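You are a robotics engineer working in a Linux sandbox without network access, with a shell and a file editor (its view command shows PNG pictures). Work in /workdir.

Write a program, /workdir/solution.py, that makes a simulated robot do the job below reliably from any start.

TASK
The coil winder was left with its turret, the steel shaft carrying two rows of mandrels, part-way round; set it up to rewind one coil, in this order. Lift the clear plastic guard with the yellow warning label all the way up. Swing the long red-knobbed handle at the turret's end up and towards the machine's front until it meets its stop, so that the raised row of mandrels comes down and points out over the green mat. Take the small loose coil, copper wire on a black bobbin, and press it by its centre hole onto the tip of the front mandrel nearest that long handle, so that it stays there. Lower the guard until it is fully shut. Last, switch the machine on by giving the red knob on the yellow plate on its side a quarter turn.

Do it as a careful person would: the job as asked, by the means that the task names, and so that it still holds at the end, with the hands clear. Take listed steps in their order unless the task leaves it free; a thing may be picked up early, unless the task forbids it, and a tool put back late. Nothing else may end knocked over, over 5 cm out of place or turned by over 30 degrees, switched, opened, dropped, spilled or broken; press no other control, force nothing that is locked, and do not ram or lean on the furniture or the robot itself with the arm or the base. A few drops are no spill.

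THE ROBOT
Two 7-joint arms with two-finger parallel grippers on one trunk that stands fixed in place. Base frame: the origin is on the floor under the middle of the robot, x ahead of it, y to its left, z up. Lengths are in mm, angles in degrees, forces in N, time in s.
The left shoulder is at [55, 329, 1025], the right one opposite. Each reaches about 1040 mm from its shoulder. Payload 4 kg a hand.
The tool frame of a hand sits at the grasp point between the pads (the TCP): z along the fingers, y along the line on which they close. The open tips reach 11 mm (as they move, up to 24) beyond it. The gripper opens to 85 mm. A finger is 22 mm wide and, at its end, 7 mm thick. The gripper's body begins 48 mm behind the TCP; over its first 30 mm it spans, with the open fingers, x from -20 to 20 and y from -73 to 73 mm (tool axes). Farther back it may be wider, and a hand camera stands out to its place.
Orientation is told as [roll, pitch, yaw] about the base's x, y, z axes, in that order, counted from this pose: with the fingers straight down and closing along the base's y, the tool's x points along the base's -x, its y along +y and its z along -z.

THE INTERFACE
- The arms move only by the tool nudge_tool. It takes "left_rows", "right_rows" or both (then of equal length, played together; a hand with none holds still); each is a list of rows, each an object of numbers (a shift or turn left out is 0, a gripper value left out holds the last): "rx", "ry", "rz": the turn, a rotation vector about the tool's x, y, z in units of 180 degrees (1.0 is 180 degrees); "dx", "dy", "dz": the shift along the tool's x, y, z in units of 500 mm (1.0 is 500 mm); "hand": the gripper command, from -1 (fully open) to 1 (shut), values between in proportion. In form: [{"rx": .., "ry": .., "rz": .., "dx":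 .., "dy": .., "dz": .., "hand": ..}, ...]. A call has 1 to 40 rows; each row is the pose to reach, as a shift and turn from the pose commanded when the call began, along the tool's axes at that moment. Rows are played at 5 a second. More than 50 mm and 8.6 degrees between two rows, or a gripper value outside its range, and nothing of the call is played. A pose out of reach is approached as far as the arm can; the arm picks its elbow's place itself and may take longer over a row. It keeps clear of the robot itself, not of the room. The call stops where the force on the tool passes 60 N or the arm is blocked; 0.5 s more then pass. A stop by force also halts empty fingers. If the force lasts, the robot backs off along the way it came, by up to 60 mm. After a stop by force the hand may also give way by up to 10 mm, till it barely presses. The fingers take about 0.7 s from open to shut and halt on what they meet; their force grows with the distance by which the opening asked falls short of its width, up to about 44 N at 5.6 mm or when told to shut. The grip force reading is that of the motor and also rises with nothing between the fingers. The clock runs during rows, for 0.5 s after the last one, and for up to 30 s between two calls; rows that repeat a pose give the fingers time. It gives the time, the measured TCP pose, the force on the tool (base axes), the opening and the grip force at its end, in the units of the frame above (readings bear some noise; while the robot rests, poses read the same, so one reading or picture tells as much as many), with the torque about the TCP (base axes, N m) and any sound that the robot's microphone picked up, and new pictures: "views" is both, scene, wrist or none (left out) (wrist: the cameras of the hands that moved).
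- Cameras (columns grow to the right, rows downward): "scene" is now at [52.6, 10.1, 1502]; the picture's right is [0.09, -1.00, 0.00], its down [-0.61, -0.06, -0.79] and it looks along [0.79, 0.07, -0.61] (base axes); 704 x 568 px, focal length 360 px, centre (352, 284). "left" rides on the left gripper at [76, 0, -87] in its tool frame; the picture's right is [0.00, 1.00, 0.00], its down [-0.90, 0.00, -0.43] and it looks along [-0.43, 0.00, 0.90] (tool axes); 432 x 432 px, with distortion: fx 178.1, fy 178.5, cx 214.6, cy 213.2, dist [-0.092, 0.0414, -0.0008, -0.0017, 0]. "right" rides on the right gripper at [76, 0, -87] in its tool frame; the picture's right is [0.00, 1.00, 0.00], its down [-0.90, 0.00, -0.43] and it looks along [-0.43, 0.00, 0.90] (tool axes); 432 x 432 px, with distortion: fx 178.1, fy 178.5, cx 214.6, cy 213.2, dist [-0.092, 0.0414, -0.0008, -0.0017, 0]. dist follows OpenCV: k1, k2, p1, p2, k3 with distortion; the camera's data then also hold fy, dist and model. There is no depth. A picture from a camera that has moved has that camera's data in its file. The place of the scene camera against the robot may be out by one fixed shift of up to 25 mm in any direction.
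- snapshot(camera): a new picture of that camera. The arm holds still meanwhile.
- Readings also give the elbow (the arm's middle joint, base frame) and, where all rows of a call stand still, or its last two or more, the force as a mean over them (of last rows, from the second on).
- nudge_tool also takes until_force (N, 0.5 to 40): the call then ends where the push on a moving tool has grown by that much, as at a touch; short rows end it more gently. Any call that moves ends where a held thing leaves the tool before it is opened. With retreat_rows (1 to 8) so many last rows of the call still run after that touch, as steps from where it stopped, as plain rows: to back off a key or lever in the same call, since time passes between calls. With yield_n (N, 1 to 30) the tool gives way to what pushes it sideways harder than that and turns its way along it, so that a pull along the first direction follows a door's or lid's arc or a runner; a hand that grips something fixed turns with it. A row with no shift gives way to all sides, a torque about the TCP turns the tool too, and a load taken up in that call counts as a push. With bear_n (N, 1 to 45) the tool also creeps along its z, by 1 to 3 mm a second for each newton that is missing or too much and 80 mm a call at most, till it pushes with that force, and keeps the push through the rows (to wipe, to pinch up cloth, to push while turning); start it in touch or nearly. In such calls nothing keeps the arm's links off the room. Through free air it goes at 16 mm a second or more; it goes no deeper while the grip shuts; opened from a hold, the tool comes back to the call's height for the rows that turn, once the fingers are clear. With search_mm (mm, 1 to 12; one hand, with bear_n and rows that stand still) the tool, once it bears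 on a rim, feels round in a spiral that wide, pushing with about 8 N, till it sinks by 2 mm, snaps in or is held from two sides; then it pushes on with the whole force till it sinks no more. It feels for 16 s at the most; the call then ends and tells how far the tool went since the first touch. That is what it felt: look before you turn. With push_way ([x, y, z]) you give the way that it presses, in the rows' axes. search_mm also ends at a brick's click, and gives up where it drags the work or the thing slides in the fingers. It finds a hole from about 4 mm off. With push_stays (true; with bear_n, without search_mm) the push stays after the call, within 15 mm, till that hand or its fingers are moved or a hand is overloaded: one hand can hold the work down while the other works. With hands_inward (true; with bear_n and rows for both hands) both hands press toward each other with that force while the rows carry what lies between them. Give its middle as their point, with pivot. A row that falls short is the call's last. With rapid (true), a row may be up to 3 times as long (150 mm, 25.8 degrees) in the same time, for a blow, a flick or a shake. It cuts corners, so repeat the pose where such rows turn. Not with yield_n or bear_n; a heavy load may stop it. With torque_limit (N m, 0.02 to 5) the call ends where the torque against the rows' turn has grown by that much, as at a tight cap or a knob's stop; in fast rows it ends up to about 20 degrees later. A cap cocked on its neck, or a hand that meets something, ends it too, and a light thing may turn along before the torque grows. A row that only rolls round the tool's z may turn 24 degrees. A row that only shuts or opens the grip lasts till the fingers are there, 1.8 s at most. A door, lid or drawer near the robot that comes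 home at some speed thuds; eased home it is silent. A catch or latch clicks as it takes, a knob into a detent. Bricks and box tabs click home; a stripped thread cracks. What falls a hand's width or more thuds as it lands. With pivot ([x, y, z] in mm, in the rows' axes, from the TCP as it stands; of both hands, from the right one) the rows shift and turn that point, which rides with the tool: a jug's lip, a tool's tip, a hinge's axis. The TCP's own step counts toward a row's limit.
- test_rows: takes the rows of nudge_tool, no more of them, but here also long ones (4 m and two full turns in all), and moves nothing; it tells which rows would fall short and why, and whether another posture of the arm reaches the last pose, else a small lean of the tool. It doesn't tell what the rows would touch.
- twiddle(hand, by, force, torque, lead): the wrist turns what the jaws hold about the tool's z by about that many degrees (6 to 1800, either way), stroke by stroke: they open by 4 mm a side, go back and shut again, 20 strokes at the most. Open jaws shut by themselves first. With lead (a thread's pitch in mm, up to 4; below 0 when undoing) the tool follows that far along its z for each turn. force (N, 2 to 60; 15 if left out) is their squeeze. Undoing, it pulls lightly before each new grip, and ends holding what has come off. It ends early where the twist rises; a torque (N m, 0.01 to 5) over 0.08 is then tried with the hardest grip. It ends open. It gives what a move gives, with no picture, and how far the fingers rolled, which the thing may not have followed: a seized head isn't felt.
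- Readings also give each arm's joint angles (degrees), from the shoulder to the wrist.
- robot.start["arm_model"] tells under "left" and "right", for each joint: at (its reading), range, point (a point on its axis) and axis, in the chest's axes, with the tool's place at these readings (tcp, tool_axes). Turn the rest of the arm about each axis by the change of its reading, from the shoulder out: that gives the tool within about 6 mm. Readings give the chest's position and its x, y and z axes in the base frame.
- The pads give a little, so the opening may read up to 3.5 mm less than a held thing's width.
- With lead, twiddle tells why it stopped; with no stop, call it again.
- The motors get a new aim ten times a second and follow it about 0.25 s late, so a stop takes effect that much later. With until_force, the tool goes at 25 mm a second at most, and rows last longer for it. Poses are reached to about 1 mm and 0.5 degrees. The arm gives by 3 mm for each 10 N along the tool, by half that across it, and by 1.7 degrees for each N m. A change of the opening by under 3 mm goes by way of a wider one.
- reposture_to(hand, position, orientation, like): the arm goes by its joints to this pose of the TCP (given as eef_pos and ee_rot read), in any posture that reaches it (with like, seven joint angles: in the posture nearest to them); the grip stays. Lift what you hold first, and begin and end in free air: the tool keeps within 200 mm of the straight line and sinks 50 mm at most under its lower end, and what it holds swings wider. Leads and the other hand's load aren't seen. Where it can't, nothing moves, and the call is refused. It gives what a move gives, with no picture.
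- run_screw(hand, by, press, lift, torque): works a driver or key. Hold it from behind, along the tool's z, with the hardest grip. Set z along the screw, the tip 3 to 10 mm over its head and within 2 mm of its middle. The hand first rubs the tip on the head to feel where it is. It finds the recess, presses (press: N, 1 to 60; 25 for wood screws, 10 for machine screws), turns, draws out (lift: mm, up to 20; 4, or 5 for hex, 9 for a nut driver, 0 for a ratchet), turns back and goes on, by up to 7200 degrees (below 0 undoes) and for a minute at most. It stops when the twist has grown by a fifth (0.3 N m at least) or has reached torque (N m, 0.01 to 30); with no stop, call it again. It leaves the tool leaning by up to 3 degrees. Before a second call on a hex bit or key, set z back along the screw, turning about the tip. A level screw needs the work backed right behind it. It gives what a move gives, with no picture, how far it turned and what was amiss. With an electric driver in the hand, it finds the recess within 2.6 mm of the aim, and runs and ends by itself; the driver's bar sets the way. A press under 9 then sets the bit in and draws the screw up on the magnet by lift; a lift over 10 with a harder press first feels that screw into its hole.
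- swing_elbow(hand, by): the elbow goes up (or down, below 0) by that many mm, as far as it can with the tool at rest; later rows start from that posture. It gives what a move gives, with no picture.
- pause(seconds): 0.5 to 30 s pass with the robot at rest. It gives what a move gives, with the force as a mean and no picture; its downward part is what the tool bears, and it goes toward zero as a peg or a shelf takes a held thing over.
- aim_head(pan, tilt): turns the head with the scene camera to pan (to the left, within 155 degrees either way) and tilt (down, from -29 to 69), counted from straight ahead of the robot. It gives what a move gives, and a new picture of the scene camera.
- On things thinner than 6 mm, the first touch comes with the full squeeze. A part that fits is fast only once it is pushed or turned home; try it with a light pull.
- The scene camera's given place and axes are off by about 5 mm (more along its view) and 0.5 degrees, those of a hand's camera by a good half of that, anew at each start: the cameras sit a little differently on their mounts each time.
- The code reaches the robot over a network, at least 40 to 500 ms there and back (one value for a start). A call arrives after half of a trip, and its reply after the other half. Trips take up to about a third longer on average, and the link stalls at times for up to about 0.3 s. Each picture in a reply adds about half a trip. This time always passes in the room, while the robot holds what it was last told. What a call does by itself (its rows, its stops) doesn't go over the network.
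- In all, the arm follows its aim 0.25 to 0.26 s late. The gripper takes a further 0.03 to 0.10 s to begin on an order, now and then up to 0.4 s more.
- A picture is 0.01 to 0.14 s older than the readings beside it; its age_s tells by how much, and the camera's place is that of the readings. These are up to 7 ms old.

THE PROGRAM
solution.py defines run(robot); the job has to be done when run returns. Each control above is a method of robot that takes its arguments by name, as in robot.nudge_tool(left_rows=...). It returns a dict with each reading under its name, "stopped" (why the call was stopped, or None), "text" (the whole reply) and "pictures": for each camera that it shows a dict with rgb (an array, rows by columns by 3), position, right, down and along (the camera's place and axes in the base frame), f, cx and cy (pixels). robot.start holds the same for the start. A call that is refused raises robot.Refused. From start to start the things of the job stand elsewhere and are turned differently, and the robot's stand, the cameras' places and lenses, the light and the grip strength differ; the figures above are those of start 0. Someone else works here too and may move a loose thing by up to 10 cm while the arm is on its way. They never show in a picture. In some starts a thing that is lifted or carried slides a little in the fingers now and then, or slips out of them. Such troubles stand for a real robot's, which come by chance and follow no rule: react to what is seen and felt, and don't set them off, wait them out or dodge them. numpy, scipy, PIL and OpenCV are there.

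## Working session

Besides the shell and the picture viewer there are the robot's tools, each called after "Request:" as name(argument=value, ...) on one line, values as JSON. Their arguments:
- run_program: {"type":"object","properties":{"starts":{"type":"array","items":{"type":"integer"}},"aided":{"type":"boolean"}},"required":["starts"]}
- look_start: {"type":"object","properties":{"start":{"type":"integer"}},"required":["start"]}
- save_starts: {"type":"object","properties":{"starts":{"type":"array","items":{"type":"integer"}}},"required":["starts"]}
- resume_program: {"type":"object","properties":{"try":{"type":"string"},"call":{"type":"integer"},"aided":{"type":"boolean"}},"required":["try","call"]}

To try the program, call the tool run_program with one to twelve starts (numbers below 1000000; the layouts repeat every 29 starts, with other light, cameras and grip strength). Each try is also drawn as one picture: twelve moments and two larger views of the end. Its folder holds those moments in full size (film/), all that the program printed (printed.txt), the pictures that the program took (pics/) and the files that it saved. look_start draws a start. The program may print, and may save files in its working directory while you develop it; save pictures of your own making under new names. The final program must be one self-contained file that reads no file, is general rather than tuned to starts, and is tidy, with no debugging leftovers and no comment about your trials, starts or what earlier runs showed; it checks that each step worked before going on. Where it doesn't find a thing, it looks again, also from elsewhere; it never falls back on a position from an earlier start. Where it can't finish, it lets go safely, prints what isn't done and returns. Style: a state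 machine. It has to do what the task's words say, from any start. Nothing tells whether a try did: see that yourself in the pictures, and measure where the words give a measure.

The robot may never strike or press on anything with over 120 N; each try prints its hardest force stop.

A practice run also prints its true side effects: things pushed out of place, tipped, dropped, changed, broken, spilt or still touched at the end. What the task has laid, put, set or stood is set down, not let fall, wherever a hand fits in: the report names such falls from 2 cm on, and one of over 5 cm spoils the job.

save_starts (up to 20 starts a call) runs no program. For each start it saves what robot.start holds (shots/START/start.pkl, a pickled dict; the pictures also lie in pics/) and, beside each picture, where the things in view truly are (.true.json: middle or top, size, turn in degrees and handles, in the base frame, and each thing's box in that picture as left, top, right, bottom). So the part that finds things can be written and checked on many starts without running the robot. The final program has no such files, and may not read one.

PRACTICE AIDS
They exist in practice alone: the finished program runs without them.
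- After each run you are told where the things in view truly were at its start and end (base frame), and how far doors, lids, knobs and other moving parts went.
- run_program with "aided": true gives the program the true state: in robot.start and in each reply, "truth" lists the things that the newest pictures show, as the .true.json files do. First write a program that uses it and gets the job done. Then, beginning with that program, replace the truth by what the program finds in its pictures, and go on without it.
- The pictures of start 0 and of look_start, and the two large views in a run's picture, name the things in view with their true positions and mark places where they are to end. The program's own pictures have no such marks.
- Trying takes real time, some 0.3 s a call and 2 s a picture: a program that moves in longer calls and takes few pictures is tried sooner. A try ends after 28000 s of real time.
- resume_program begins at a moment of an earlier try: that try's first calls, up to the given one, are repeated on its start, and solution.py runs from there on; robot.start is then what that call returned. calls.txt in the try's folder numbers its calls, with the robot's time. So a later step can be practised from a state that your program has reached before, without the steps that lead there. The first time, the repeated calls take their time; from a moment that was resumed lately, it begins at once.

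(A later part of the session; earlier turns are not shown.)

```bash
cd /workdir && ls . src dev && wc -l src/*.py && cat build.sh && cat src/a_head.py src/b_plan.py
```

```text
.:
__pycache__
build.sh
crop.py
dev
lg.sh
mont.py
pics
pr.sh
runs
shots
solution.py
src
start0
tab.py
v

dev:
base.py
calib.py
dbg.py
e1.py
e2.py
e3.py
e4.py
e5.py
e6.py
e7.py
geo.py
geo2.py
geo3.py
kin.py
mod.py
ov.py
p1.py
p2.py
p3.py
plan0.py
t_dim.py
t_fit.py
t_loc.py
t_null.py
t_plan.py
t_rep.py
t_rep2.py
t_rep3.py
t_rep4.py
t_spot.py
util.py
v_round.py
wrap.py
x_round.py

src:
a_head.py
b_plan.py
c_rig.py
d_see.py
e_coil.py
f_ways.py
g_job.py
  110 src/a_head.py
  126 src/b_plan.py
  216 src/c_rig.py
  233 src/d_see.py
  144 src/e_coil.py
  156 src/f_ways.py
  370 src/g_job.py
 1355 total
#!/bin/sh
# build.sh [dev [extra]]
cd /workdir
cat src/*.py > solution.py
[ -n "$1" ] && cat dev/wrap.py >> solution.py
[ -n "$2" ] && cat "$2" >> solution.py
python3 -m py_compile solution.py && wc -l solution.py
"""Sets up the coil winder: guard up, turret round, coil on, guard down, switch on.

Lengths are in mm, angles in degrees and forces in N. Once the machine is found, all poses are in the
machine's frame: X along the turret's shaft away from the long handle, Y towards the green mat, Z up,
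with the origin on the floor under the middle of the shaft.
"""
import itertools
import warnings
from collections import Counter, namedtuple
from contextlib import suppress
from enum import Enum

import cv2
import numpy as np
from scipy import ndimage
from scipy.optimize import least_squares
from scipy.spatial.transform import Rotation

X, Y, Z = np.eye(3)
SIDES = ("left", "right")

# The hand
FINGERS_DOWN = np.diag([-1.0, 1.0, -1.0])
FULL_OPENING = 85.0
LENS = np.array([76.0, 0.0, -87.0])
LENS_TILT = 25.6
FINGERTIP = 22.0
PAD_HALF_WIDTH = 11.0

# The machine's dimensions
BENCH_Z, MAT_Z = 710.0, 800.0
SHAFT = np.array([0.0, 0.0, 972.0])
BALL = np.array([-441.5, -11.5, 1060.8])
BALL_RADIUS = 17.0
HINGE = np.array([0.0, -294.0, 1122.0])
BOW = np.array([-137.0, -174.0, 1124.0])
GUARD_SWING = 100.0
SWITCH = np.array([-335.0, -309.0, 945.0])
PIN_TIP = np.array([-226.0, 127.0, 937.0])
BENCH = (-420.0, 800.0, -890.0, 605.0, 0.0, BENCH_Z)
MAT = (-301.5, 300.0, 60.0, 214.8, MAT_Z, MAT_Z)
PLATE = (-327.3, -323.0, -332.7, -285.7, 923.0, 970.0)
LABEL = (-20.0, 61.0, -237.3, -217.0, 1090.0, 1090.0)
COIL = np.array([25.6, 23.4, 19.0])


class Trouble(Exception):
    """A step that did not go as planned."""


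# ---------------------------------------------------------------- geometry

Pose = namedtuple("Pose", "p R")


def vec(*values):
    return np.array(values, float)


def unit(v):
    return np.asarray(v, float) / np.linalg.norm(v, axis=-1, keepdims=True)


def turn(axis, degrees):
    return Rotation.from_rotvec(unit(axis) * np.radians(degrees)).as_matrix()


def axes(z, x):
    """The rotation with this z axis and an x axis as near to `x` as it can be."""
    z = unit(z)
    x = unit(x - z * (x @ z))
    return np.column_stack([x, np.cross(z, x), z])


def swung(point, pivot, degrees):
    """A point of a part that has turned about an axis along X through `pivot`."""
    return (point - pivot) @ turn(X, degrees).T + pivot


def backed(pose, distance):
    return Pose(pose.p - distance * pose.R[:, 2], pose.R)


def shifted(pose, shift):
    return Pose(pose.p + shift, pose.R)


def looking(eye, target, up):
    """The tool pose that puts its camera at `eye`, aimed at `target`, with `up` at the picture's top."""
    R = axes(target - eye, up) @ turn(Y, LENS_TILT)
    return Pose(eye - R @ LENS, R)


def between(start, end, step, angle):
    """Evenly spaced poses from just after `start` to `end`."""
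    twist = Rotation.from_matrix(start.R.T @ end.R).as_rotvec()
    count = max(np.linalg.norm(end.p - start.p) / step, np.degrees(np.linalg.norm(twist)) / angle, 1)
    parts = np.linspace(0, 1, int(np.ceil(count)) + 1)[1:]
    return [Pose(start.p + s * (end.p - start.p), start.R @ Rotation.from_rotvec(s * twist).as_matrix())
            for s in parts]


def corners(box):
    """The corners of a box that is given as (x0, x1, y0, y1, z0, z1)."""
    return np.array(list(itertools.product(box[:2], box[2:4], box[4:])), float)


def wrapped(degrees, period=360.0):
    return (degrees + period / 2) % period - period / 2


# ---------------------------------------------------------------- the arms and the room

class Chain:
    """Kinematics of one arm in the base frame, for arrays of postures."""

    def __init__(self, start, side):
        model = start["arm_model"][side]
        chest, origin = np.array(start["chest axes"]).T, np.array(start["chest position"])
        self.points = np.array(model["point"]) @ chest.T + origin
        self.axes = unit(np.array(model["axis"]) @ chest.T)
        self.tcp = chest @ model["tcp"] + origin
        self.tool = Rotation.from_matrix(chest @ np.array(model["tool_axes"]).T).as_matrix()
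        self.at = np.array(model["at"])
        self.low, self.high = np.array(model["range"]).T
        self.cross = np.array([np.cross(np.eye(3), axis) for axis in self.axes])

    def forward(self, q):
        """The tool's pose, and a point on and the direction of each joint's axis."""
        angle = np.radians(q - self.at)[..., None, None]
        turns = np.eye(3) + np.sin(angle) * self.cross + (1 - np.cos(angle)) * (self.cross @ self.cross)
        R, t = np.broadcast_to(np.eye(3), q.shape[:-1] + (3, 3)), 0.0
        points, directions = np.empty((2,) + q.shape + (3,))
        for i in range(7):
            points[..., i, :] = R @ self.points[i] + t
            directions[..., i, :] = R @ self.axes[i]
            R = R @ turns[..., i, :, :]
            t = points[..., i, :] - R @ self.points[i]
        return Pose(R @ self.tcp + t, R @ self.tool), points, directions

    def inverse(self, q, goal, rounds):
        """Moves the postures `q` towards `goal` by least joint motion; also gives the miss in mm."""
        lever = 300.0
        for left in range(rounds, -1, -1):
            tool, points, directions = self.forward(q)
            twist = Rotation.from_matrix(goal.R @ tool.R.transpose(0, 2, 1)).as_rotvec()
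            miss = np.concatenate([(goal.p - tool.p) / lever, twist], -1)
            if left:
                J = np.concatenate([np.cross(directions, tool.p[:, None] - points) / lever, directions], -1)
                step = (J @ np.linalg.solve(J.transpose(0, 2, 1) @ J + 1e-3 * np.eye(6), miss[..., None]))[..., 0]
                step /= np.maximum(1, np.abs(step).max(-1, keepdims=True) / 0.6)
                q = np.clip(q + np.degrees(step), self.low, self.high)
        return q, np.linalg.norm(miss, axis=-1) * lever

    def slack(self, q):
        """How far the posture is from the joints' ends and from a straight elbow."""
        return np.minimum(np.minimum(q - self.low, self.high - q).min(-1), q[..., 3] - 15)

    def balls(self, q, opening):
        """Spheres that cover the arm: upper arm, forearm, hand, and last the four of the fingers."""
        tool, points, _ = self.forward(q)
        shoulder, elbow, wrist = points[..., 1, :], points[..., 3, :], points[..., 5, :]
        arm = [shoulder + s * (elbow - shoulder) for s in np.linspace(0, 1, 7)]
        arm += [elbow + s * (wrist - elbow) for s in np.linspace(0, 1, 6)[1:]]
        half = opening / 2
        hand = np.array(
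            [(0, 0, -255, 48), (0, 0, -205, 45), (0, 0, -160, 44), (0, 0, -120, 42), (0, 0, -85, 34),
             (81, 0, -97, 18), (55, 0, -112, 14), (56, 25, -153, 22), (56, -25, -153, 22), (-47, 0, -106, 19)]
            + [(0, s * (26 + half * 0.65), -62, 22) for s in (-1, 1)]
            + [(0, s * (half + 14), -32, 17) for s in (-1, 1)]
            + [(0, s * (half + 2), z, 12) for z in (-6, 11 - half / 4) for s in (-1, 1)], float)
        centres = tool.p[..., None, :] + hand[:, :3] @ np.swapaxes(tool.R, -1, -2)
        radii = np.concatenate([[62, 58, 54, 52, 52, 56, 62, 54, 50, 50, 52, 58], hand[:, 3]])
        return np.concatenate([np.stack(arm, -2), centres], -2), radii


def box_distance(points, boxes):
    """Distance of each point from the nearest of some boxes, given as (x0, x1, y0, y1, z0, z1)."""
    boxes = np.asarray(boxes, np.float32)
    points = points.astype(np.float32)
    total = 0
    for i in range(3):
        along = points[..., i, None]
        total = total + np.maximum(np.maximum(boxes[:, 2 * i] - along, along - boxes[:, 2 * i + 1]), 0) ** 2
    return np.sqrt(total.min(-1))


TRUNK = [(-130, 170, -462, 462, 0, 742), (-75, -25, -25, 25, 740, 1450), (-130, 85, -110, 110, 1430, 1600)]
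FIXTURES = [
    BENCH,
    (-2500, 800, -1500, -880, 0, 2500),             # wall
    (-2500, -1080, -890, -400, 0, 1000),            # cabinet
    (-400, -340, -890, -820, 700, 990),             # plug
    (-303, 305, -250, 216, 786, MAT_Z),             # shelf with the mat
    (-255, 260, -250, 120, BENCH_Z, 786),
    (-275, 290, -250, 85, MAT_Z, 828),              # empty bobbins
    (-200, 290, -250, 60, MAT_Z, 850),
    (-90, 10, 200, 275, BENCH_Z, 810),              # tape
    (-320, -280, -165, 68, BENCH_Z, 830),           # turret's pedestal
    (-320, -280, -165, 60, 830, 900),
    (-325, -285, -75, 50, 900, 1012),
    (-345, -300, -46, 46, 926, 1018),               # hub
    (-367, -340, -24, 24, 948, 996),
    (-300, 400, -55, 55, 915, 1025),                # shaft
    (-323, 330, -582, -243, BENCH_Z, 1106),         # housing
    (-217, -183, -316, -235, 1100, 1136),           # guard's hinge
    (-233, 285, -530, -514, 1100, 1240),            # tensioners
    (-243, 292, -567, -481, 1234, 1316),
    (-231, 280, -490, -330, 1312, 1356),
    (330, 700, -300, 300, BENCH_Z, 1200),           # control panel
]
SWITCH_BOX = [(-356, -320, -334, -284, 920, 970)]
GUARD = [(-340, 385, -246, -92, 1085, 1093), (-340, -332, -246, -92, 975, 1093),
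         (-212, -188, -250, -180, 1093, 1102), (-212, -188, -290, -228, 1093, 1133)]
BOW_BOX = [(-150, -50, -179, -169, 1093, 1129)]
MANDRELS = [(-245, 300, 0, 108, 922, 975), (-250, 300, -128, 0, 969, 1022), (-140, 280, 100, 128, 932, 942)]
PIN_BOX = [(-240, -212, 100, 128, 923, 951)]
HUB = np.array([-360.0, -2.0, 982.0])

Setting = namedtuple("Setting", "guard turret")
"""How far the guard is up, and how far the turret is from its front stop."""


def room_distance(points, setting, holding):
    """Distance of points from the machine and the furniture, less the part that the hand is `holding`."""
    guard = GUARD + (BOW_BOX if holding != "bow" else [])
    mandrels = MANDRELS + (PIN_BOX if holding != "coil" else [])
    fixtures = FIXTURES + (SWITCH_BOX if holding != "switch" else [])
    distance = np.minimum(box_distance(points, fixtures), box_distance(swung(points, HINGE, -setting.guard), guard))
    distance = np.minimum(distance, box_distance(swung(points, SHAFT, -setting.turret), mandrels))
    if holding != "ball":
        hub, ball = swung(np.array([HUB, BALL]), SHAFT, setting.turret)
        along = np.clip((points - hub) @ (ball - hub) / np.sum((ball - hub) ** 2), 0, 1)[..., None]
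        distance = np.minimum(distance, np.linalg.norm(points - hub - along * (ball - hub), axis=-1) - BALL_RADIUS)
    return distance
```

```bash
cd /workdir && cat src/c_rig.py
```

```text
Move = namedtuple("Move", "side way_in work way_out opening holding settings", defaults=(FULL_OPENING, None, None))
"""A stretch of work for one hand: three lists of poses, its opening, what it holds, the settings it works through."""


class Rig:
    """The robot as seen from the machine's frame, with motions that keep clear of the room."""

    def __init__(self, robot):
        self.robot, self.state = robot, robot.start
        self.chains = {side: Chain(robot.start, side) for side in SIDES}
        self.frame = Pose(np.zeros(3), np.eye(3))
        self.setting = Setting(guard=0.0, turret=0.0)
        self.refused = {side: [] for side in SIDES}
        self.random = np.random.default_rng(1)

    # Readings

    def call(self, control, **arguments):
        self.state = getattr(self.robot, control)(**arguments)
        return self.state["stopped"]

    def to_base(self, pose):
        return Pose(pose.p @ self.frame.R.T + self.frame.p, self.frame.R @ pose.R)

    def to_machine(self, pose):
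        return Pose((pose.p - self.frame.p) @ self.frame.R, self.frame.R.T @ pose.R)

    def pose(self, side):
        R = Rotation.from_euler("xyz", self.state[side + "_ee_rot"], degrees=True).as_matrix() @ FINGERS_DOWN
        return self.to_machine(Pose(np.array(self.state[side + "_eef_pos"]), R))

    def joints(self, side):
        return np.array(self.state[side + "_joint angles"], float)

    def force(self, side):
        return np.array(self.state[side + "_force"]) @ self.frame.R

    def opening(self, side):
        return self.state[side + "_width"]

    def spheres(self):
        """The middles and radii of spheres that cover both arms."""
        centres, radii = zip(*(self.chains[side].balls(self.joints(side), self.opening(side)) for side in SIDES))
        return (np.vstack(centres) - self.frame.p) @ self.frame.R, np.concatenate(radii)

    # Planning

    def clearance(self, side, q, setting, opening, holding=None):
        """For each posture, the gap to the room and the gap to the robot's own body."""
        other = SIDES[1 - SIDES.index(side)]
        centres, radii = self.chains[side].balls(q, opening)
        room = room_distance((centres - self.frame.p) @ self.frame.R, setting, holding) - radii
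        room[:, -4:] += 10 if holding else 0
        posts = {s: (x - 42, x + 42, y - 42, y + 42, 740, 1060) for s in SIDES for x, y, _ in self.chains[s].points[:1]}
        far, far_radii = self.chains[other].balls(self.joints(other), self.opening(other))
        body = [box_distance(centres, TRUNK + [posts[other]]) - radii,
                box_distance(centres[:, 8:], [posts[side]]) - radii[8:],
                (np.linalg.norm(centres[:, 13:, None] - centres[:, None, :6], axis=-1) - radii[:6]).min(-1) - radii[13:],
                (np.linalg.norm(centres[:, :, None] - far, axis=-1) - far_radii).min(-1) - radii]
        body += [5 * np.abs(q - posture).max(-1, keepdims=True) - 50 for posture in self.refused[side]]
        return room.min(-1), np.concatenate(body, -1).min(-1)

    def stages(self, move):
        """Closely spaced poses all along a move, each with the machine's setting at that moment."""
        settings = move.settings or [self.setting] * len(move.work)
        settings = settings[:1] * len(move.way_in) + settings + settings[-1:] * len(move.way_out)
        poses = move.way_in + move.work + move.way_out
        yield poses[0], settings[0]
        for start, end, setting in zip(poses, poses[1:], settings[1:]):
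            yield from ((pose, setting) for pose in between(start, end, 30, 12))

    def rate(self, move):
        """The merit of a move, which is how many mm there are to spare all along, and the posture to begin in."""
        chain, now, stages = self.chains[move.side], self.joints(move.side), list(self.stages(move))
        seeds = np.vstack([now, 0.8 * self.random.uniform(chain.low, chain.high, (120, 7))])
        q, miss = chain.inverse(seeds, self.to_base(stages[0][0]), 22)
        first = q = q[miss < 0.5]
        merit, comfort = np.full((2, len(q)), np.inf)
        for pose, setting in stages:
            if not len(q):
                break
            before, (q, miss) = q, chain.inverse(q, self.to_base(pose), 3)
            room, body = self.clearance(move.side, q, setting, move.opening, move.holding)
            ease = np.minimum(np.minimum(body - 15, 3 * chain.slack(q)), 2 * (40 - np.abs(q - before).max(-1)))
            merit, comfort = np.minimum(merit, np.minimum(room, ease)), np.minimum(comfort, ease)
            keep = (miss < 1) & (merit > 0)
            first, q, merit, comfort = first[keep], q[keep], merit[keep], comfort[keep]
        if not len(q):
            return 0.0, None
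        best = np.argmax(np.minimum(merit, 40) + 0.2 * np.minimum(comfort, 75) - 0.03 * np.abs(first - now).max(-1))
        return merit[best], first[best]

    def choose(self, ways, as_move, enough):
        """The first of the ways whose move has `enough` to spare, or else the best; with the posture to begin in."""
        best = (0.0, None, None)
        for way in ways:
            merit, q = self.rate(as_move(way))
            if merit > best[0]:
                best = (merit, way, q)
            if merit >= enough:
                break
        if best[1] is None:
            raise Trouble("the arms find no room for it")
        return best[1:]

    def route(self, side, goal, margin):
        """Postures to go through, by straight lines in joint space, from the present one to `goal`; or None."""
        chain, start, opening = self.chains[side], self.joints(side), self.opening(side)

        def gap(q):
            return np.minimum(*self.clearance(side, q, self.setting, opening))

        ends = np.array([start, goal])
        end_gaps = gap(ends)

        def free(a, b):
            q = np.linspace(a, b, int(np.abs(b - a).max() / 2) + 2)
            away = np.abs(q[:, None] - ends).max(-1)
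            need = np.minimum(margin, (end_gaps - 3 + away * margin / 45).min(-1))
            return all(np.all(gap(q[part]) >= need[part]) for part in (np.s_[::6], np.s_[:]))

        trees = [[[start]], [[goal]]]
        for attempt in range(2500):
            grown, other = trees[attempt % 2], trees[1 - attempt % 2]
            if attempt:
                aim = start + self.random.random() * (goal - start) + self.random.normal(0, self.random.choice([15, 40, 100]), 7)
                aim = np.clip(aim, chain.low + 4, chain.high - 4)
                branch = min(grown, key=lambda b: np.abs(b[-1] - aim).sum())
                step = aim - branch[-1]
                aim = branch[-1] + step * min(1, self.random.uniform(8, 70) / np.abs(step).max())
                if not free(branch[-1], aim):
                    continue
                grown.append(branch + [aim])
            near = min(other, key=lambda b: np.abs(b[-1] - grown[-1][-1]).sum())
            if free(grown[-1][-1], near[-1]):
                way = (grown[-1] + near[::-1])[::-1 if attempt % 2 else 1]
                break
        else:
            return None
        route, at = [start], 0
        while at < len(way) - 1:
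            at = next(k for k in range(len(way) - 1, at, -1) if k == at + 1 or free(way[at], way[k]))
            route += list(np.linspace(route[-1], way[at], int(np.abs(way[at] - route[-1]).max() / 45) + 2)[1:])
        return route[1:]

    # Motions

    def reposture(self, side, q):
        """Goes straight to a posture nearby; tells whether the robot was willing to."""
        tool = self.chains[side].forward(q)[0]
        with warnings.catch_warnings():
            warnings.simplefilter("ignore")
            angles = Rotation.from_matrix(tool.R @ FINGERS_DOWN).as_euler("xyz", degrees=True)
        try:
            stopped = self.call("reposture_to", hand=side, position=tool.p.tolist(), orientation=angles.tolist(), like=q.tolist())
        except self.robot.Refused:
            self.refused[side].append(q)
            return False
        if stopped:
            raise Trouble(f"the arm was stopped on its way: {stopped}")
        return True

    def travel(self, side, goal):
        """Takes the arm through free air to a posture."""
        for margin in (32, 26, 20, 16):
            route = self.route(side, goal, margin)
            if route and all(self.reposture(side, q) for q in route):
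                return
        raise Trouble("the arm finds no way there")

    def follow(self, side, poses, step=20.0, angle=5.0, rest=2, **options):
        """Moves the tool through poses on straight lines; tells why it was stopped, if it was."""
        path = []
        for pose in poses:
            path += between(path[-1] if path else self.pose(side), pose, step, angle)
        path += path[-1:] * rest
        for first in range(0, len(path), 40):
            now, rows = self.pose(side), []
            for pose in path[first:first + 40]:
                shift = (pose.p - now.p) @ now.R / 500
                twist = Rotation.from_matrix(now.R.T @ pose.R).as_rotvec() / np.pi
                rows.append(dict(zip(("dx", "dy", "dz", "rx", "ry", "rz"), [*shift.tolist(), *twist.tolist()])))
            if self.call("nudge_tool", **{side + "_rows": rows}, **options):
                break
        return self.state["stopped"]

    def glide(self, side, poses, **options):
        """Like `follow`, where nothing should be met and the last pose has to be reached."""
        stopped = self.follow(side, poses, **options)
        if stopped:
            raise Trouble(f"the hand was stopped: {stopped}")
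        if np.linalg.norm(self.pose(side).p - poses[-1].p) > 8:
            raise Trouble("the hand fell short")

    def grip(self, side, opening):
        """Sets the fingers and tells the opening that they reach."""
        if abs(self.opening(side) - opening) > 2:
            self.call("nudge_tool", **{side + "_rows": [{"hand": 1 - 2 * opening / FULL_OPENING}] * 2})
        return self.opening(side)

    def place_hand(self, sides, poses, enough):
        """Takes a hand to the first of the poses at which there is room, and tells which hand it is."""
        moves = [Move(side, [], [pose], [], self.opening(side)) for side in sides for pose in poses]
        move, q = self.choose(moves, lambda move: move, enough)
        self.travel(move.side, q)
        return move.side

    def park(self, side):
        """Folds an idle arm out to its own side."""
        shoulder, sign = self.chains[side].points[1], 1 if side == "left" else -1
        outs = [turn(Z, sign * bearing) @ X for bearing in (95, 120, 145, 70, 45)]
        poses = [self.to_machine(Pose(shoulder + 300 * out + 170 * Z, axes(-Z, -out))) for out in outs]
        if min(np.linalg.norm(pose.p - self.pose(side).p) for pose in poses) > 20:
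            self.place_hand([side], poses, enough=70)
```

```bash
cd /workdir && cat src/f_ways.py
```

```text
# ---------------------------------------------------------------- ways to take hold

class Stroke:
    """A way for one hand to hold a part of the machine and swing it about an axis along X."""

    def __init__(self, side, pose_at, exit_at, opening, width, holding):
        self.side, self.pose_at, self.exit_at = side, pose_at, exit_at
        self.opening, self.width, self.holding = opening, width, holding

    def arc(self, start, end, step):
        return [self.pose_at(angle) for angle in np.linspace(start, end, int(abs(end - start) / step) + 2)]

    def move(self, start, end, setting_at):
        work = self.arc(start, end, 7)
        settings = [setting_at(angle) for angle in np.linspace(start, end, len(work))]
        return Move(self.side, self.exit_at(start)[::-1], work, self.exit_at(end), self.opening, self.holding, settings)

    def angle(self, tool):
        """The angle of the part when the hand has this pose."""
        def distance(angle):
            pose = self.pose_at(angle)
            return np.sum((pose.p - tool.p) ** 2) + 100 * np.sum((pose.R - tool.R) ** 2)

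        return min(np.arange(-20, 190, 0.5), key=distance)


def guard_stroke(side, dip):
    """The guard's bow, pinched from its near end."""
    R = axes(turn(Y, dip) @ X, -Z)

    def pose_at(angle):
        return backed(Pose(swung(BOW, HINGE, angle), turn(X, angle) @ R), 8)

    def exit_at(angle):
        free = backed(pose_at(angle), 40)
        return [free, shifted(free, vec(-110, 0, 0) + turn(X, angle) @ vec(0, 25, 30))]

    return Stroke(side, pose_at, exit_at, opening=28, width=10, holding="bow")


def turret_stroke(side, pointing, middle):
    """The handle's ball, gripped across the rod as that lies at the `middle` angle."""
    closing = np.cross(pointing, turn(X, middle) @ (HUB - BALL))
    top = np.cross(closing, pointing)
    R = axes(pointing, top * np.sign(top[2]))

    def pose_at(angle):
        return backed(Pose(swung(BALL, SHAFT, angle), R), 5)

    return Stroke(side, pose_at, lambda angle: [backed(pose_at(angle), 70)], opening=58, width=34, holding="ball")


def switch_stroke(side, toward, lean, flip):
    """The switch's blade, by its faces or its ends; the fingers lean from its axis by `lean`, `toward` that way."""
    cos, sin = np.cos(np.radians(lean)), np.sin(np.radians(lean))
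    R = axes(cos * X + sin * toward, flip * (cos * toward - sin * X))
    by_ends = abs(toward[2]) > 0.5
    middle = SWITCH - X * (9 * cos + PAD_HALF_WIDTH * sin)

    def pose_at(angle):
        return backed(Pose(middle, turn(X, angle) @ R), FINGERTIP - 9 + (0 if by_ends else 2))

    def exit_at(angle):
        return [shifted(backed(pose_at(angle), 35), -25 * X)]

    return Stroke(side, pose_at, exit_at, opening=48 if by_ends else 30, width=30 if by_ends else 8, holding="switch")


def guard_strokes():
    return [guard_stroke(side, dip) for side in ("right", "left") for dip in (38, 42, 34)]


def turret_strokes(start):
    directions = [vec(1, -0.3, -1), vec(1, 0, -0.5), vec(0.3, 0, -1), vec(1, -1, -1), vec(1, 0.6, -1)]
    return [turret_stroke(side, pointing, start / 2) for side in SIDES for pointing in directions]


def switch_strokes():
    return [switch_stroke(side, toward, lean, flip) for lean in (0, 25, 45, 55, 62, 68, 74) for side in SIDES
            for toward in (-Y, -Z, Y, Z)[:4 if lean else 2] for flip in (1, -1)]


class Grasp(namedtuple("Grasp", "side axis sign tilt")):
    """A way to pinch the coil: across its `axis` (0 or 1), with the fingers tilted from the vertical."""

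    OPENING = 44.0

    def frame(self, coil):
        """The level direction in which the fingers point, and the direction in which the coil goes onto the pin."""
        ahead = unit(np.cross(self.sign * coil.R[:, self.axis], Z))
        return ahead, -Z if abs(coil.R[2, 2]) > 0.5 else ahead

    def pose(self, coil):
        """The tool's pose: the pads lie across the trailing flange and end just above the surface."""
        ahead, lead = self.frame(coil)
        cos, sin = np.cos(np.radians(self.tilt)), np.sin(np.radians(self.tilt))
        R = axes(sin * ahead - cos * Z, cos * ahead + sin * Z)
        aim = coil.p - 9 * lead + (0 if lead[2] < -0.5 else 5) * Z
        floor = coil.p[2] - np.abs(coil.R[2]) @ COIL / 2
        return backed(Pose(aim, R), FINGERTIP - (aim[2] - floor - 1.8 - PAD_HALF_WIDTH * sin) / cos)

    def way_in(self, coil):
        above = shifted(self.pose(coil), 12 * Z)
        return [backed(above, 70), above]


def grasps(coil, tilts):
    """The ways to pinch a resting coil, those that point along X first."""
    found = [Grasp(side, axis, sign, tilt) for side in SIDES for tilt in tilts for axis in (0, 1) for sign in (1, -1)
             if abs(coil.R[2, axis]) < 0.5]
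    return sorted(found, key=lambda grasp: (grasp.side, tilts.index(grasp.tilt) * 0.3 - grasp.frame(coil)[0][0]))


def in_hand(tool, coil):
    """The coil's pose in the tool's frame."""
    return Pose((coil.p - tool.p) @ tool.R, tool.R.T @ coil.R)


def in_room(tool, held):
    return Pose(tool.p + tool.R @ held.p, tool.R @ held.R)


def at_pin(held, attitude, gap):
    """The tool's pose that holds the coil in this attitude, `gap` mm in front of the pin's tip."""
    R = attitude @ held.R.T
    return Pose(PIN_TIP + Y * (COIL[2] / 2 + gap) - R @ held.p, R)


class Delivery(namedtuple("Delivery", "grasp roll")):
    """A way to take the coil from where it rests to the pin; `roll` is where the fingers' closing line ends up."""

    def attitude(self, coil):
        lead, closing = self.grasp.frame(coil)[1], self.grasp.pose(coil).R[:, 1]
        return np.round(axes(-Y, self.roll) @ axes(lead, closing).T @ coil.R)

    def move(self, coil):
        tool, way_in = self.grasp.pose(coil), self.grasp.way_in(coil)
        near, seated = (at_pin(in_hand(tool, coil), self.attitude(coil), gap) for gap in (30, -COIL[2]))
        lifted = shifted(way_in[0], Z * np.clip(850 - way_in[0].p[2], 0, 60))
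        work = [tool, *way_in[::-1], lifted, shifted(near, vec(-30, 50, 0)), near]
        return Move(self.grasp.side, way_in, work, [seated], Grasp.OPENING, "coil")


class Shift(namedtuple("Shift", "grasp place")):
    """A way to take the coil to a roomier place on the bench, turned so that the fingers point along X."""

    def move(self, coil):
        tool, way_in = self.grasp.pose(coil), self.grasp.way_in(coil)
        spin = axes(Z, X) @ axes(Z, self.grasp.frame(coil)[0]).T
        there = Pose(vec(*self.place, BENCH_Z + np.abs(coil.R[2]) @ COIL / 2), spin @ coil.R)
        way_out = self.grasp.way_in(there)
        level = shifted(way_out[0], Z * (way_in[0].p[2] - way_out[0].p[2]))
        work = [tool, *way_in[::-1], level, *way_out]
        return Move(self.grasp.side, way_in, work, [self.grasp.pose(there), *way_out[::-1]], Grasp.OPENING, "coil")
```

```bash
cd /workdir && cat src/g_job.py
```

```text
# ---------------------------------------------------------------- the job

ROOM = {"guard": 7, "turret": 25, "switch": 15, "coil": 14}
"""The gap in mm that is enough for the hand that works on each part."""
SLACK = {"guard": 8, "turret": 5, "switch": 20}
"""How far in degrees a part may seem to be from its stop in a picture."""


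class State(Enum):
    FIND_MACHINE = "finding the machine"
    SIZE_UP = "measuring where the machine stands"
    RAISE_GUARD = "lifting the guard"
    SWING_TURRET = "swinging the turret to its stop"
    FIND_COIL = "finding the coil"
    TAKE_COIL = "taking the coil"
    PRESS_COIL = "pressing the coil onto the mandrel"
    SHUT_GUARD = "shutting the guard"
    SWITCH_ON = "switching the machine on"
    LOOK_OVER = "checking the result"
    DONE = "done"


class Job:
    """The state machine. Each state's method checks its own result and returns the next state."""

    TRIES = {State.FIND_COIL: 4, State.TAKE_COIL: 8, State.PRESS_COIL: 4}
    AFTER_TROUBLE = {State.TAKE_COIL: State.FIND_COIL, State.PRESS_COIL: State.FIND_COIL}
    GOOD_FIT = 0.33

    def __init__(self, robot):
        self.robot, self.rig, self.survey = robot, Rig(robot), Survey()
        self.turret_moved, self.switch = False, 0.0
        self.coil = self.delivery = self.carry = self.attitude = self.held = None
        self.shifts = 0

    def run(self):
        state, failures = State.FIND_MACHINE, Counter()
        while state is not State.DONE:
            try:
                state = getattr(self, state.name.lower())()
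            except (Trouble, self.robot.Refused) as trouble:
                print(f"Trouble with {state.value}: {trouble}")
                failures[state] += 1
                if failures[state] >= self.TRIES.get(state, 3):
                    return self.give_up(state)
                state = self.AFTER_TROUBLE.get(state, state)
        print("Done: the turret is at its stop, the coil on its mandrel, the guard shut and the machine on.")

    def give_up(self, state):
        if state is not State.FIND_MACHINE:
            for side in SIDES:
                with suppress(Trouble, self.robot.Refused):
                    self.rig.park(side)
        left = list(State)[list(State).index(state):-1]
        print("Not done: " + "; ".join(step.value for step in left) + ".")

    # Looking

    def view(self, camera, picture=None):
        picture = picture or self.robot.snapshot(camera=camera)["pictures"][camera]
        view = View(camera, picture, self.rig.setting if self.turret_moved else self.rig.setting._replace(turret=None))
        self.survey.place(view)
        return view

    def learn(self, *views, reaches=(6, 3)):
        """Adds views to the survey."""
        self.survey.views += views
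        self.survey.fit(reaches)
        self.rig.frame = self.survey.frame
        if not self.turret_moved:
            self.rig.setting = self.rig.setting._replace(turret=self.survey.turret)

    def stand_back(self):
        """Takes both arms out of the way, and gives the view from the head."""
        for side in SIDES[::-1]:
            self.rig.park(side)
        return self.view("scene")

    def look_at(self, target, offsets, enough=35):
        """A view of a point, from the first of these offsets at which a hand finds room."""
        ups = [X, vec(1, -1, 0), vec(1, 1, 0), -Y, Y, -X]
        poses = [looking(target + offset, target, up + 0.5 * Z) for offset in offsets for up in ups]
        return self.view(self.rig.place_hand(SIDES, poses, enough))

    def angle_of(self, part, views):
        """Reads the angle of the guard, the turret or the switch from views, and from close by if they fail."""
        colour, points, pivot, angles = DIALS[part]
        angle = gauge(views, colour, points, pivot, angles)
        if angle is None:
            closer = self.look_at(points.mean(0), [vec(-220, 120, 160), vec(-260, 0, 80), vec(-120, 60, 260)])
            angle = gauge([closer, self.stand_back()], colour, points, pivot, angles)
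        if angle is None:
            raise Trouble(f"the {part} is not to be seen")
        return angle

    @staticmethod
    def coil_is_on(view):
        return view.fill("copper", PIN_TIP - 9 * Y + 5 * GLOBE[:40]) > 0.4

    # The machine

    def find_machine(self):
        pan, tilt = self.rig.state["head pan, tilt"]
        for aim in ((pan, tilt), (0, 40), (-45, 40), (45, 40), (-90, 40), (90, 40)):
            if aim != (pan, tilt):
                self.rig.call("aim_head", pan=aim[0], tilt=aim[1])
            scene = self.view("scene")
            if self.survey.search(scene):
                self.survey.views = []
                self.learn(scene, reaches=(30, 15, 6))
                self.learn(*(self.view(side) for side in SIDES), reaches=(35, 25, 15, 8, 4, 3))
                if sum(count >= 12 for count in self.survey.seen.values()) >= 3:
                    return State.SIZE_UP
        raise Trouble("the machine is not to be seen")

    def size_up(self):
        self.rig.park("right")
        ball = swung(BALL, SHAFT, self.rig.setting.turret)
        for offset in (vec(-130, 90, 150), vec(-40, 160, 170), vec(-170, 0, 110)):
            self.learn(self.look_at(ball + vec(40, 0, -20), [offset, 1.3 * offset]), reaches=(10, 5, 3))
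            if self.survey.doubt[:2].max() < 1.6:
                return State.RAISE_GUARD
        raise Trouble("the pictures don't agree well enough")

    def swing(self, part, strokes, start, end, overshoot):
        """Takes hold of a part, swings it against its stop at `end`, lets go, and tells the angle that is seen then."""
        rig = self.rig

        def setting_at(angle):
            return rig.setting._replace(**{part: angle}) if part in Setting._fields else rig.setting

        stroke, q = rig.choose(strokes, lambda way: way.move(start, end, setting_at), enough=ROOM[part])
        side, sign = stroke.side, np.sign(end - start)
        rig.grip(side, stroke.opening)
        rig.travel(side, q)
        self.learn(self.view(side))
        angle = start
        try:
            rig.glide(side, stroke.exit_at(start)[::-1] + [stroke.pose_at(start)], step=12, rest=3)
            if abs(rig.grip(side, 0) - stroke.width) > 4:
                raise Trouble(f"the fingers missed the {stroke.holding}")
            self.turret_moved |= part == "turret"
            for _ in range(3):
                slow = end - sign * min(10, abs(end - angle))
                rig.follow(side, stroke.arc(angle, slow, 3.7)[1:] + stroke.arc(slow, end + sign * overshoot, 1.6)[1:])
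                angle = stroke.angle(rig.pose(side))
                if sign * (angle - end) > -1.5:
                    break
            else:
                if part == "guard" and angle < GUARD_SWING - 10:
                    rig.follow(side, stroke.arc(angle, 0, 3))
                    angle = stroke.angle(rig.pose(side))
                raise Trouble(f"the {part} did not reach its stop")
        finally:
            rig.setting = setting_at(float(np.clip(angle, *sorted((start, end)))))
            rig.grip(side, stroke.opening)
            rig.follow(side, stroke.exit_at(angle), step=12)
        close = self.view(side)
        seen = self.angle_of(part, [close, self.stand_back()])
        if abs(seen - end) > SLACK[part]:
            rig.setting = setting_at(seen)
            raise Trouble(f"the {part} is at {seen:.0f} degrees")
        rig.setting = setting_at(end)
        close.setting = setting_at(end) if self.turret_moved else setting_at(end)._replace(turret=None)
        self.learn(close)

    def raise_guard(self):
        self.stand_back()
        self.swing("guard", guard_strokes(), self.rig.setting.guard, GUARD_SWING, overshoot=4)
        return State.SWING_TURRET

    def swing_turret(self):
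        self.stand_back()
        start = self.rig.setting.turret
        self.swing("turret", turret_strokes(start), start, 0.0, overshoot=6)
        return State.FIND_COIL

    def shut_guard(self):
        self.stand_back()
        self.swing("guard", guard_strokes(), self.rig.setting.guard, 0.0, overshoot=3)
        return State.SWITCH_ON

    def switch_on(self):
        start = self.angle_of("switch", [self.stand_back()])
        self.swing("switch", switch_strokes(), 0.0 if start < SLACK["switch"] else start, 90.0, overshoot=6)
        return State.LOOK_OVER

    def look_over(self):
        scene = self.stand_back()
        for part, angle in (("guard", 0), ("turret", 0), ("switch", 90)):
            if abs(self.angle_of(part, [scene]) - angle) > SLACK[part]:
                raise Trouble(f"the {part} has moved")
        if not self.coil_is_on(scene):
            raise Trouble("the coil is not on its mandrel")
        return State.DONE

    # The coil

    def inspect(self, spot):
        """Looks down on a spot, and again where the coil turns out to be; tells whether it was found."""
        for _ in range(3):
            view = self.look_at(spot, [vec(-30, 0, 190), vec(-50, 30, 220), vec(-60, 60, 280)], enough=25)
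            self.learn(view)
            spots = [near for near in coil_spots(view, self.rig.spheres()) if np.linalg.norm(near - spot) < 170]
            fits = [resting_coil(view, near) for near in spots[:3]]
            if not fits:
                return False
            coil, misfit = min(fits, key=lambda fit: fit[1])
            if np.linalg.norm((coil.p - spot)[:2]) < 45:
                self.coil = coil
                return misfit < self.GOOD_FIT
            spot = vec(*coil.p[:2], MAT_Z if coil.p[2] > MAT_Z else BENCH_Z)
        return False

    def overviews(self):
        scene = self.stand_back()
        yield scene
        for target in (vec(-300, 250, BENCH_Z), vec(-150, 170, MAT_Z), vec(-150, 420, BENCH_Z), vec(-370, -60, BENCH_Z)):
            with suppress(Trouble):
                yield self.look_at(target, [vec(-120, 120, 300), vec(-200, 100, 300)])

    def find_coil(self):
        if self.held is not None:
            self.put_back()
        for view in self.overviews():
            if view.camera == "scene" and self.coil_is_on(view):
                return State.SHUT_GUARD
            for spot in coil_spots(view, self.rig.spheres())[:2]:
                with suppress(Trouble):
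                    if self.inspect(spot):
                        return State.TAKE_COIL
        raise Trouble("the coil is not to be seen")

    def track(self, side):
        """Makes sure that the coil is still where it was seen, and takes its pose from this closer view."""
        patch = Patch(self.view(side), self.coil.p, (self.rig.pose(side), self.rig.opening(side)))
        coil, misfit = patch.fit([self.coil], NEARBY, *ON_A_LEVEL)
        if misfit > self.GOOD_FIT or np.linalg.norm(coil.p - self.coil.p) > 7:
            raise Trouble("the coil is no longer where it was")
        self.coil = coil

    def pick(self, way, q):
        """Pinches the coil and lifts it clear; gives the rest of the way."""
        rig, grasp, side = self.rig, way.grasp, way.grasp.side
        rig.grip(side, Grasp.OPENING)
        rig.travel(side, q)
        self.track(side)
        try:
            rig.glide(side, grasp.way_in(self.coil), step=12)
            self.track(side)
            rig.glide(side, grasp.way_in(self.coil)[1:], rest=1)
            rig.glide(side, [grasp.pose(self.coil)], step=4)
            if not self.is_coil(rig.grip(side, 0)):
                raise Trouble("the fingers missed the coil")
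        except Trouble:
            rig.grip(side, Grasp.OPENING)
            rig.follow(side, grasp.way_in(self.coil)[::-1], step=12)
            raise
        tool, move = rig.pose(side), way.move(self.coil)
        self.held = in_hand(tool, self.coil)
        self.held.p[1] = 0
        self.carry = move._replace(work=move.work[:1])
        return move

    @staticmethod
    def is_coil(opening):
        return COIL[1] - 3.5 < opening < COIL[0] + 3

    def check_grip(self):
        if not self.is_coil(self.rig.opening(self.carry.side)):
            self.held = None
            raise Trouble("the coil slipped out of the fingers")

    def take_along(self, poses):
        """Carries the coil through poses, and notes them as the way back."""
        for pose in poses:
            try:
                self.rig.glide(self.carry.side, [pose], step=16, rest=1)
            finally:
                self.check_grip()
            self.carry.work.append(pose)

    def set_down(self, above, rest):
        """Lowers the coil from `above` until it rests, lets go and draws back."""
        rig, side = self.rig, self.carry.side
        rig.follow(side, [above, shifted(rest, -2 * Z)], step=2, until_force=4)
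        rig.grip(side, Grasp.OPENING)
        self.held = None
        rig.follow(side, [above, backed(above, 70)], step=12)

    def put_back(self):
        """Returns the coil to where it was taken from, to be gripped anew."""
        rest, *way = self.carry.work
        above = shifted(rest, 12 * Z)
        self.rig.follow(self.carry.side, way[::-1] + [above], step=16)
        self.set_down(above, rest)

    def take_coil(self):
        rig, coil = self.rig, self.coil
        deliveries = [Delivery(grasp, roll) for grasp in grasps(coil, (45, 35, 55)) for roll in (Z, -Z, X, -X)]
        shifts = [Shift(grasp, place) for grasp in grasps(coil, (45, 25, 60, 0)) for place in ((-300, 330), (-330, 280))]
        way, q = rig.choose(deliveries + shifts * (self.shifts < 3), lambda way: way.move(coil), enough=ROOM["coil"])
        move = self.pick(way, q)
        if isinstance(way, Shift):
            self.shifts += 1
            self.take_along(move.work[1:])
            self.set_down(move.work[-1], move.way_out[0])
            return State.FIND_COIL
        self.attitude = way.attitude(self.coil)
        self.take_along(move.work[1:3])
        self.see_grip()
        self.take_along(move.work[3:])
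        return State.PRESS_COIL

    def see_grip(self):
        """Measures how the coil sits in the fingers."""
        side = self.carry.side
        view, tool = self.view(side), self.rig.pose(side)
        coil, _ = held_coil(view, tool, self.rig.opening(side), in_room(tool, self.held))
        self.held = in_hand(tool, coil)

    def depth(self):
        """How far the held coil is on the pin."""
        return PIN_TIP[1] + COIL[2] / 2 - in_room(self.rig.pose(self.carry.side), self.held).p[1]

    def push(self):
        """Feels for the pin with the coil's hole and presses the coil home; tells whether it went home."""
        rig, side = self.rig, self.carry.side
        for _ in range(2):
            rig.glide(side, [at_pin(self.held, self.attitude, 8)], step=8)
        rig.follow(side, [at_pin(self.held, self.attitude, -10)], step=1.5, until_force=4)
        self.check_grip()
        touch, way = self.depth(), (-Y @ rig.pose(side).R).tolist()
        rig.call("nudge_tool", **{side + "_rows": [{}] * 4}, bear_n=22, push_way=way, search_mm=7)
        for force in (28, 34, 38):
            self.check_grip()
            before = self.depth()
            if before - touch < 2:
                return False
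            R = at_pin(self.held, self.attitude, 0).R
            straight = Pose(in_room(rig.pose(side), self.held).p - R @ self.held.p, R)
            rig.follow(side, [straight], angle=1, rest=8, bear_n=force, push_way=(-Y @ rig.pose(side).R).tolist())
            if self.depth() - before < 2 and self.depth() - touch > 12 and self.depth() > 14:
                return True
        return False

    def press_coil(self):
        rig, side = self.rig, self.carry.side
        for _ in range(3):
            self.see_grip()
            try:
                home = self.push()
                if home:
                    rig.grip(side, Grasp.OPENING)
                    self.held = None
            finally:
                rig.follow(side, [shifted(rig.pose(side), 45 * Y)], step=5)
            if home:
                rig.follow(side, [backed(rig.pose(side), 50)])
                if not self.coil_is_on(self.stand_back()):
                    raise Trouble("the coil did not stay on the mandrel")
                return State.SHUT_GUARD
            self.check_grip()
        raise Trouble("the coil does not go onto the mandrel")


def run(robot):
    Job(robot).run()
```

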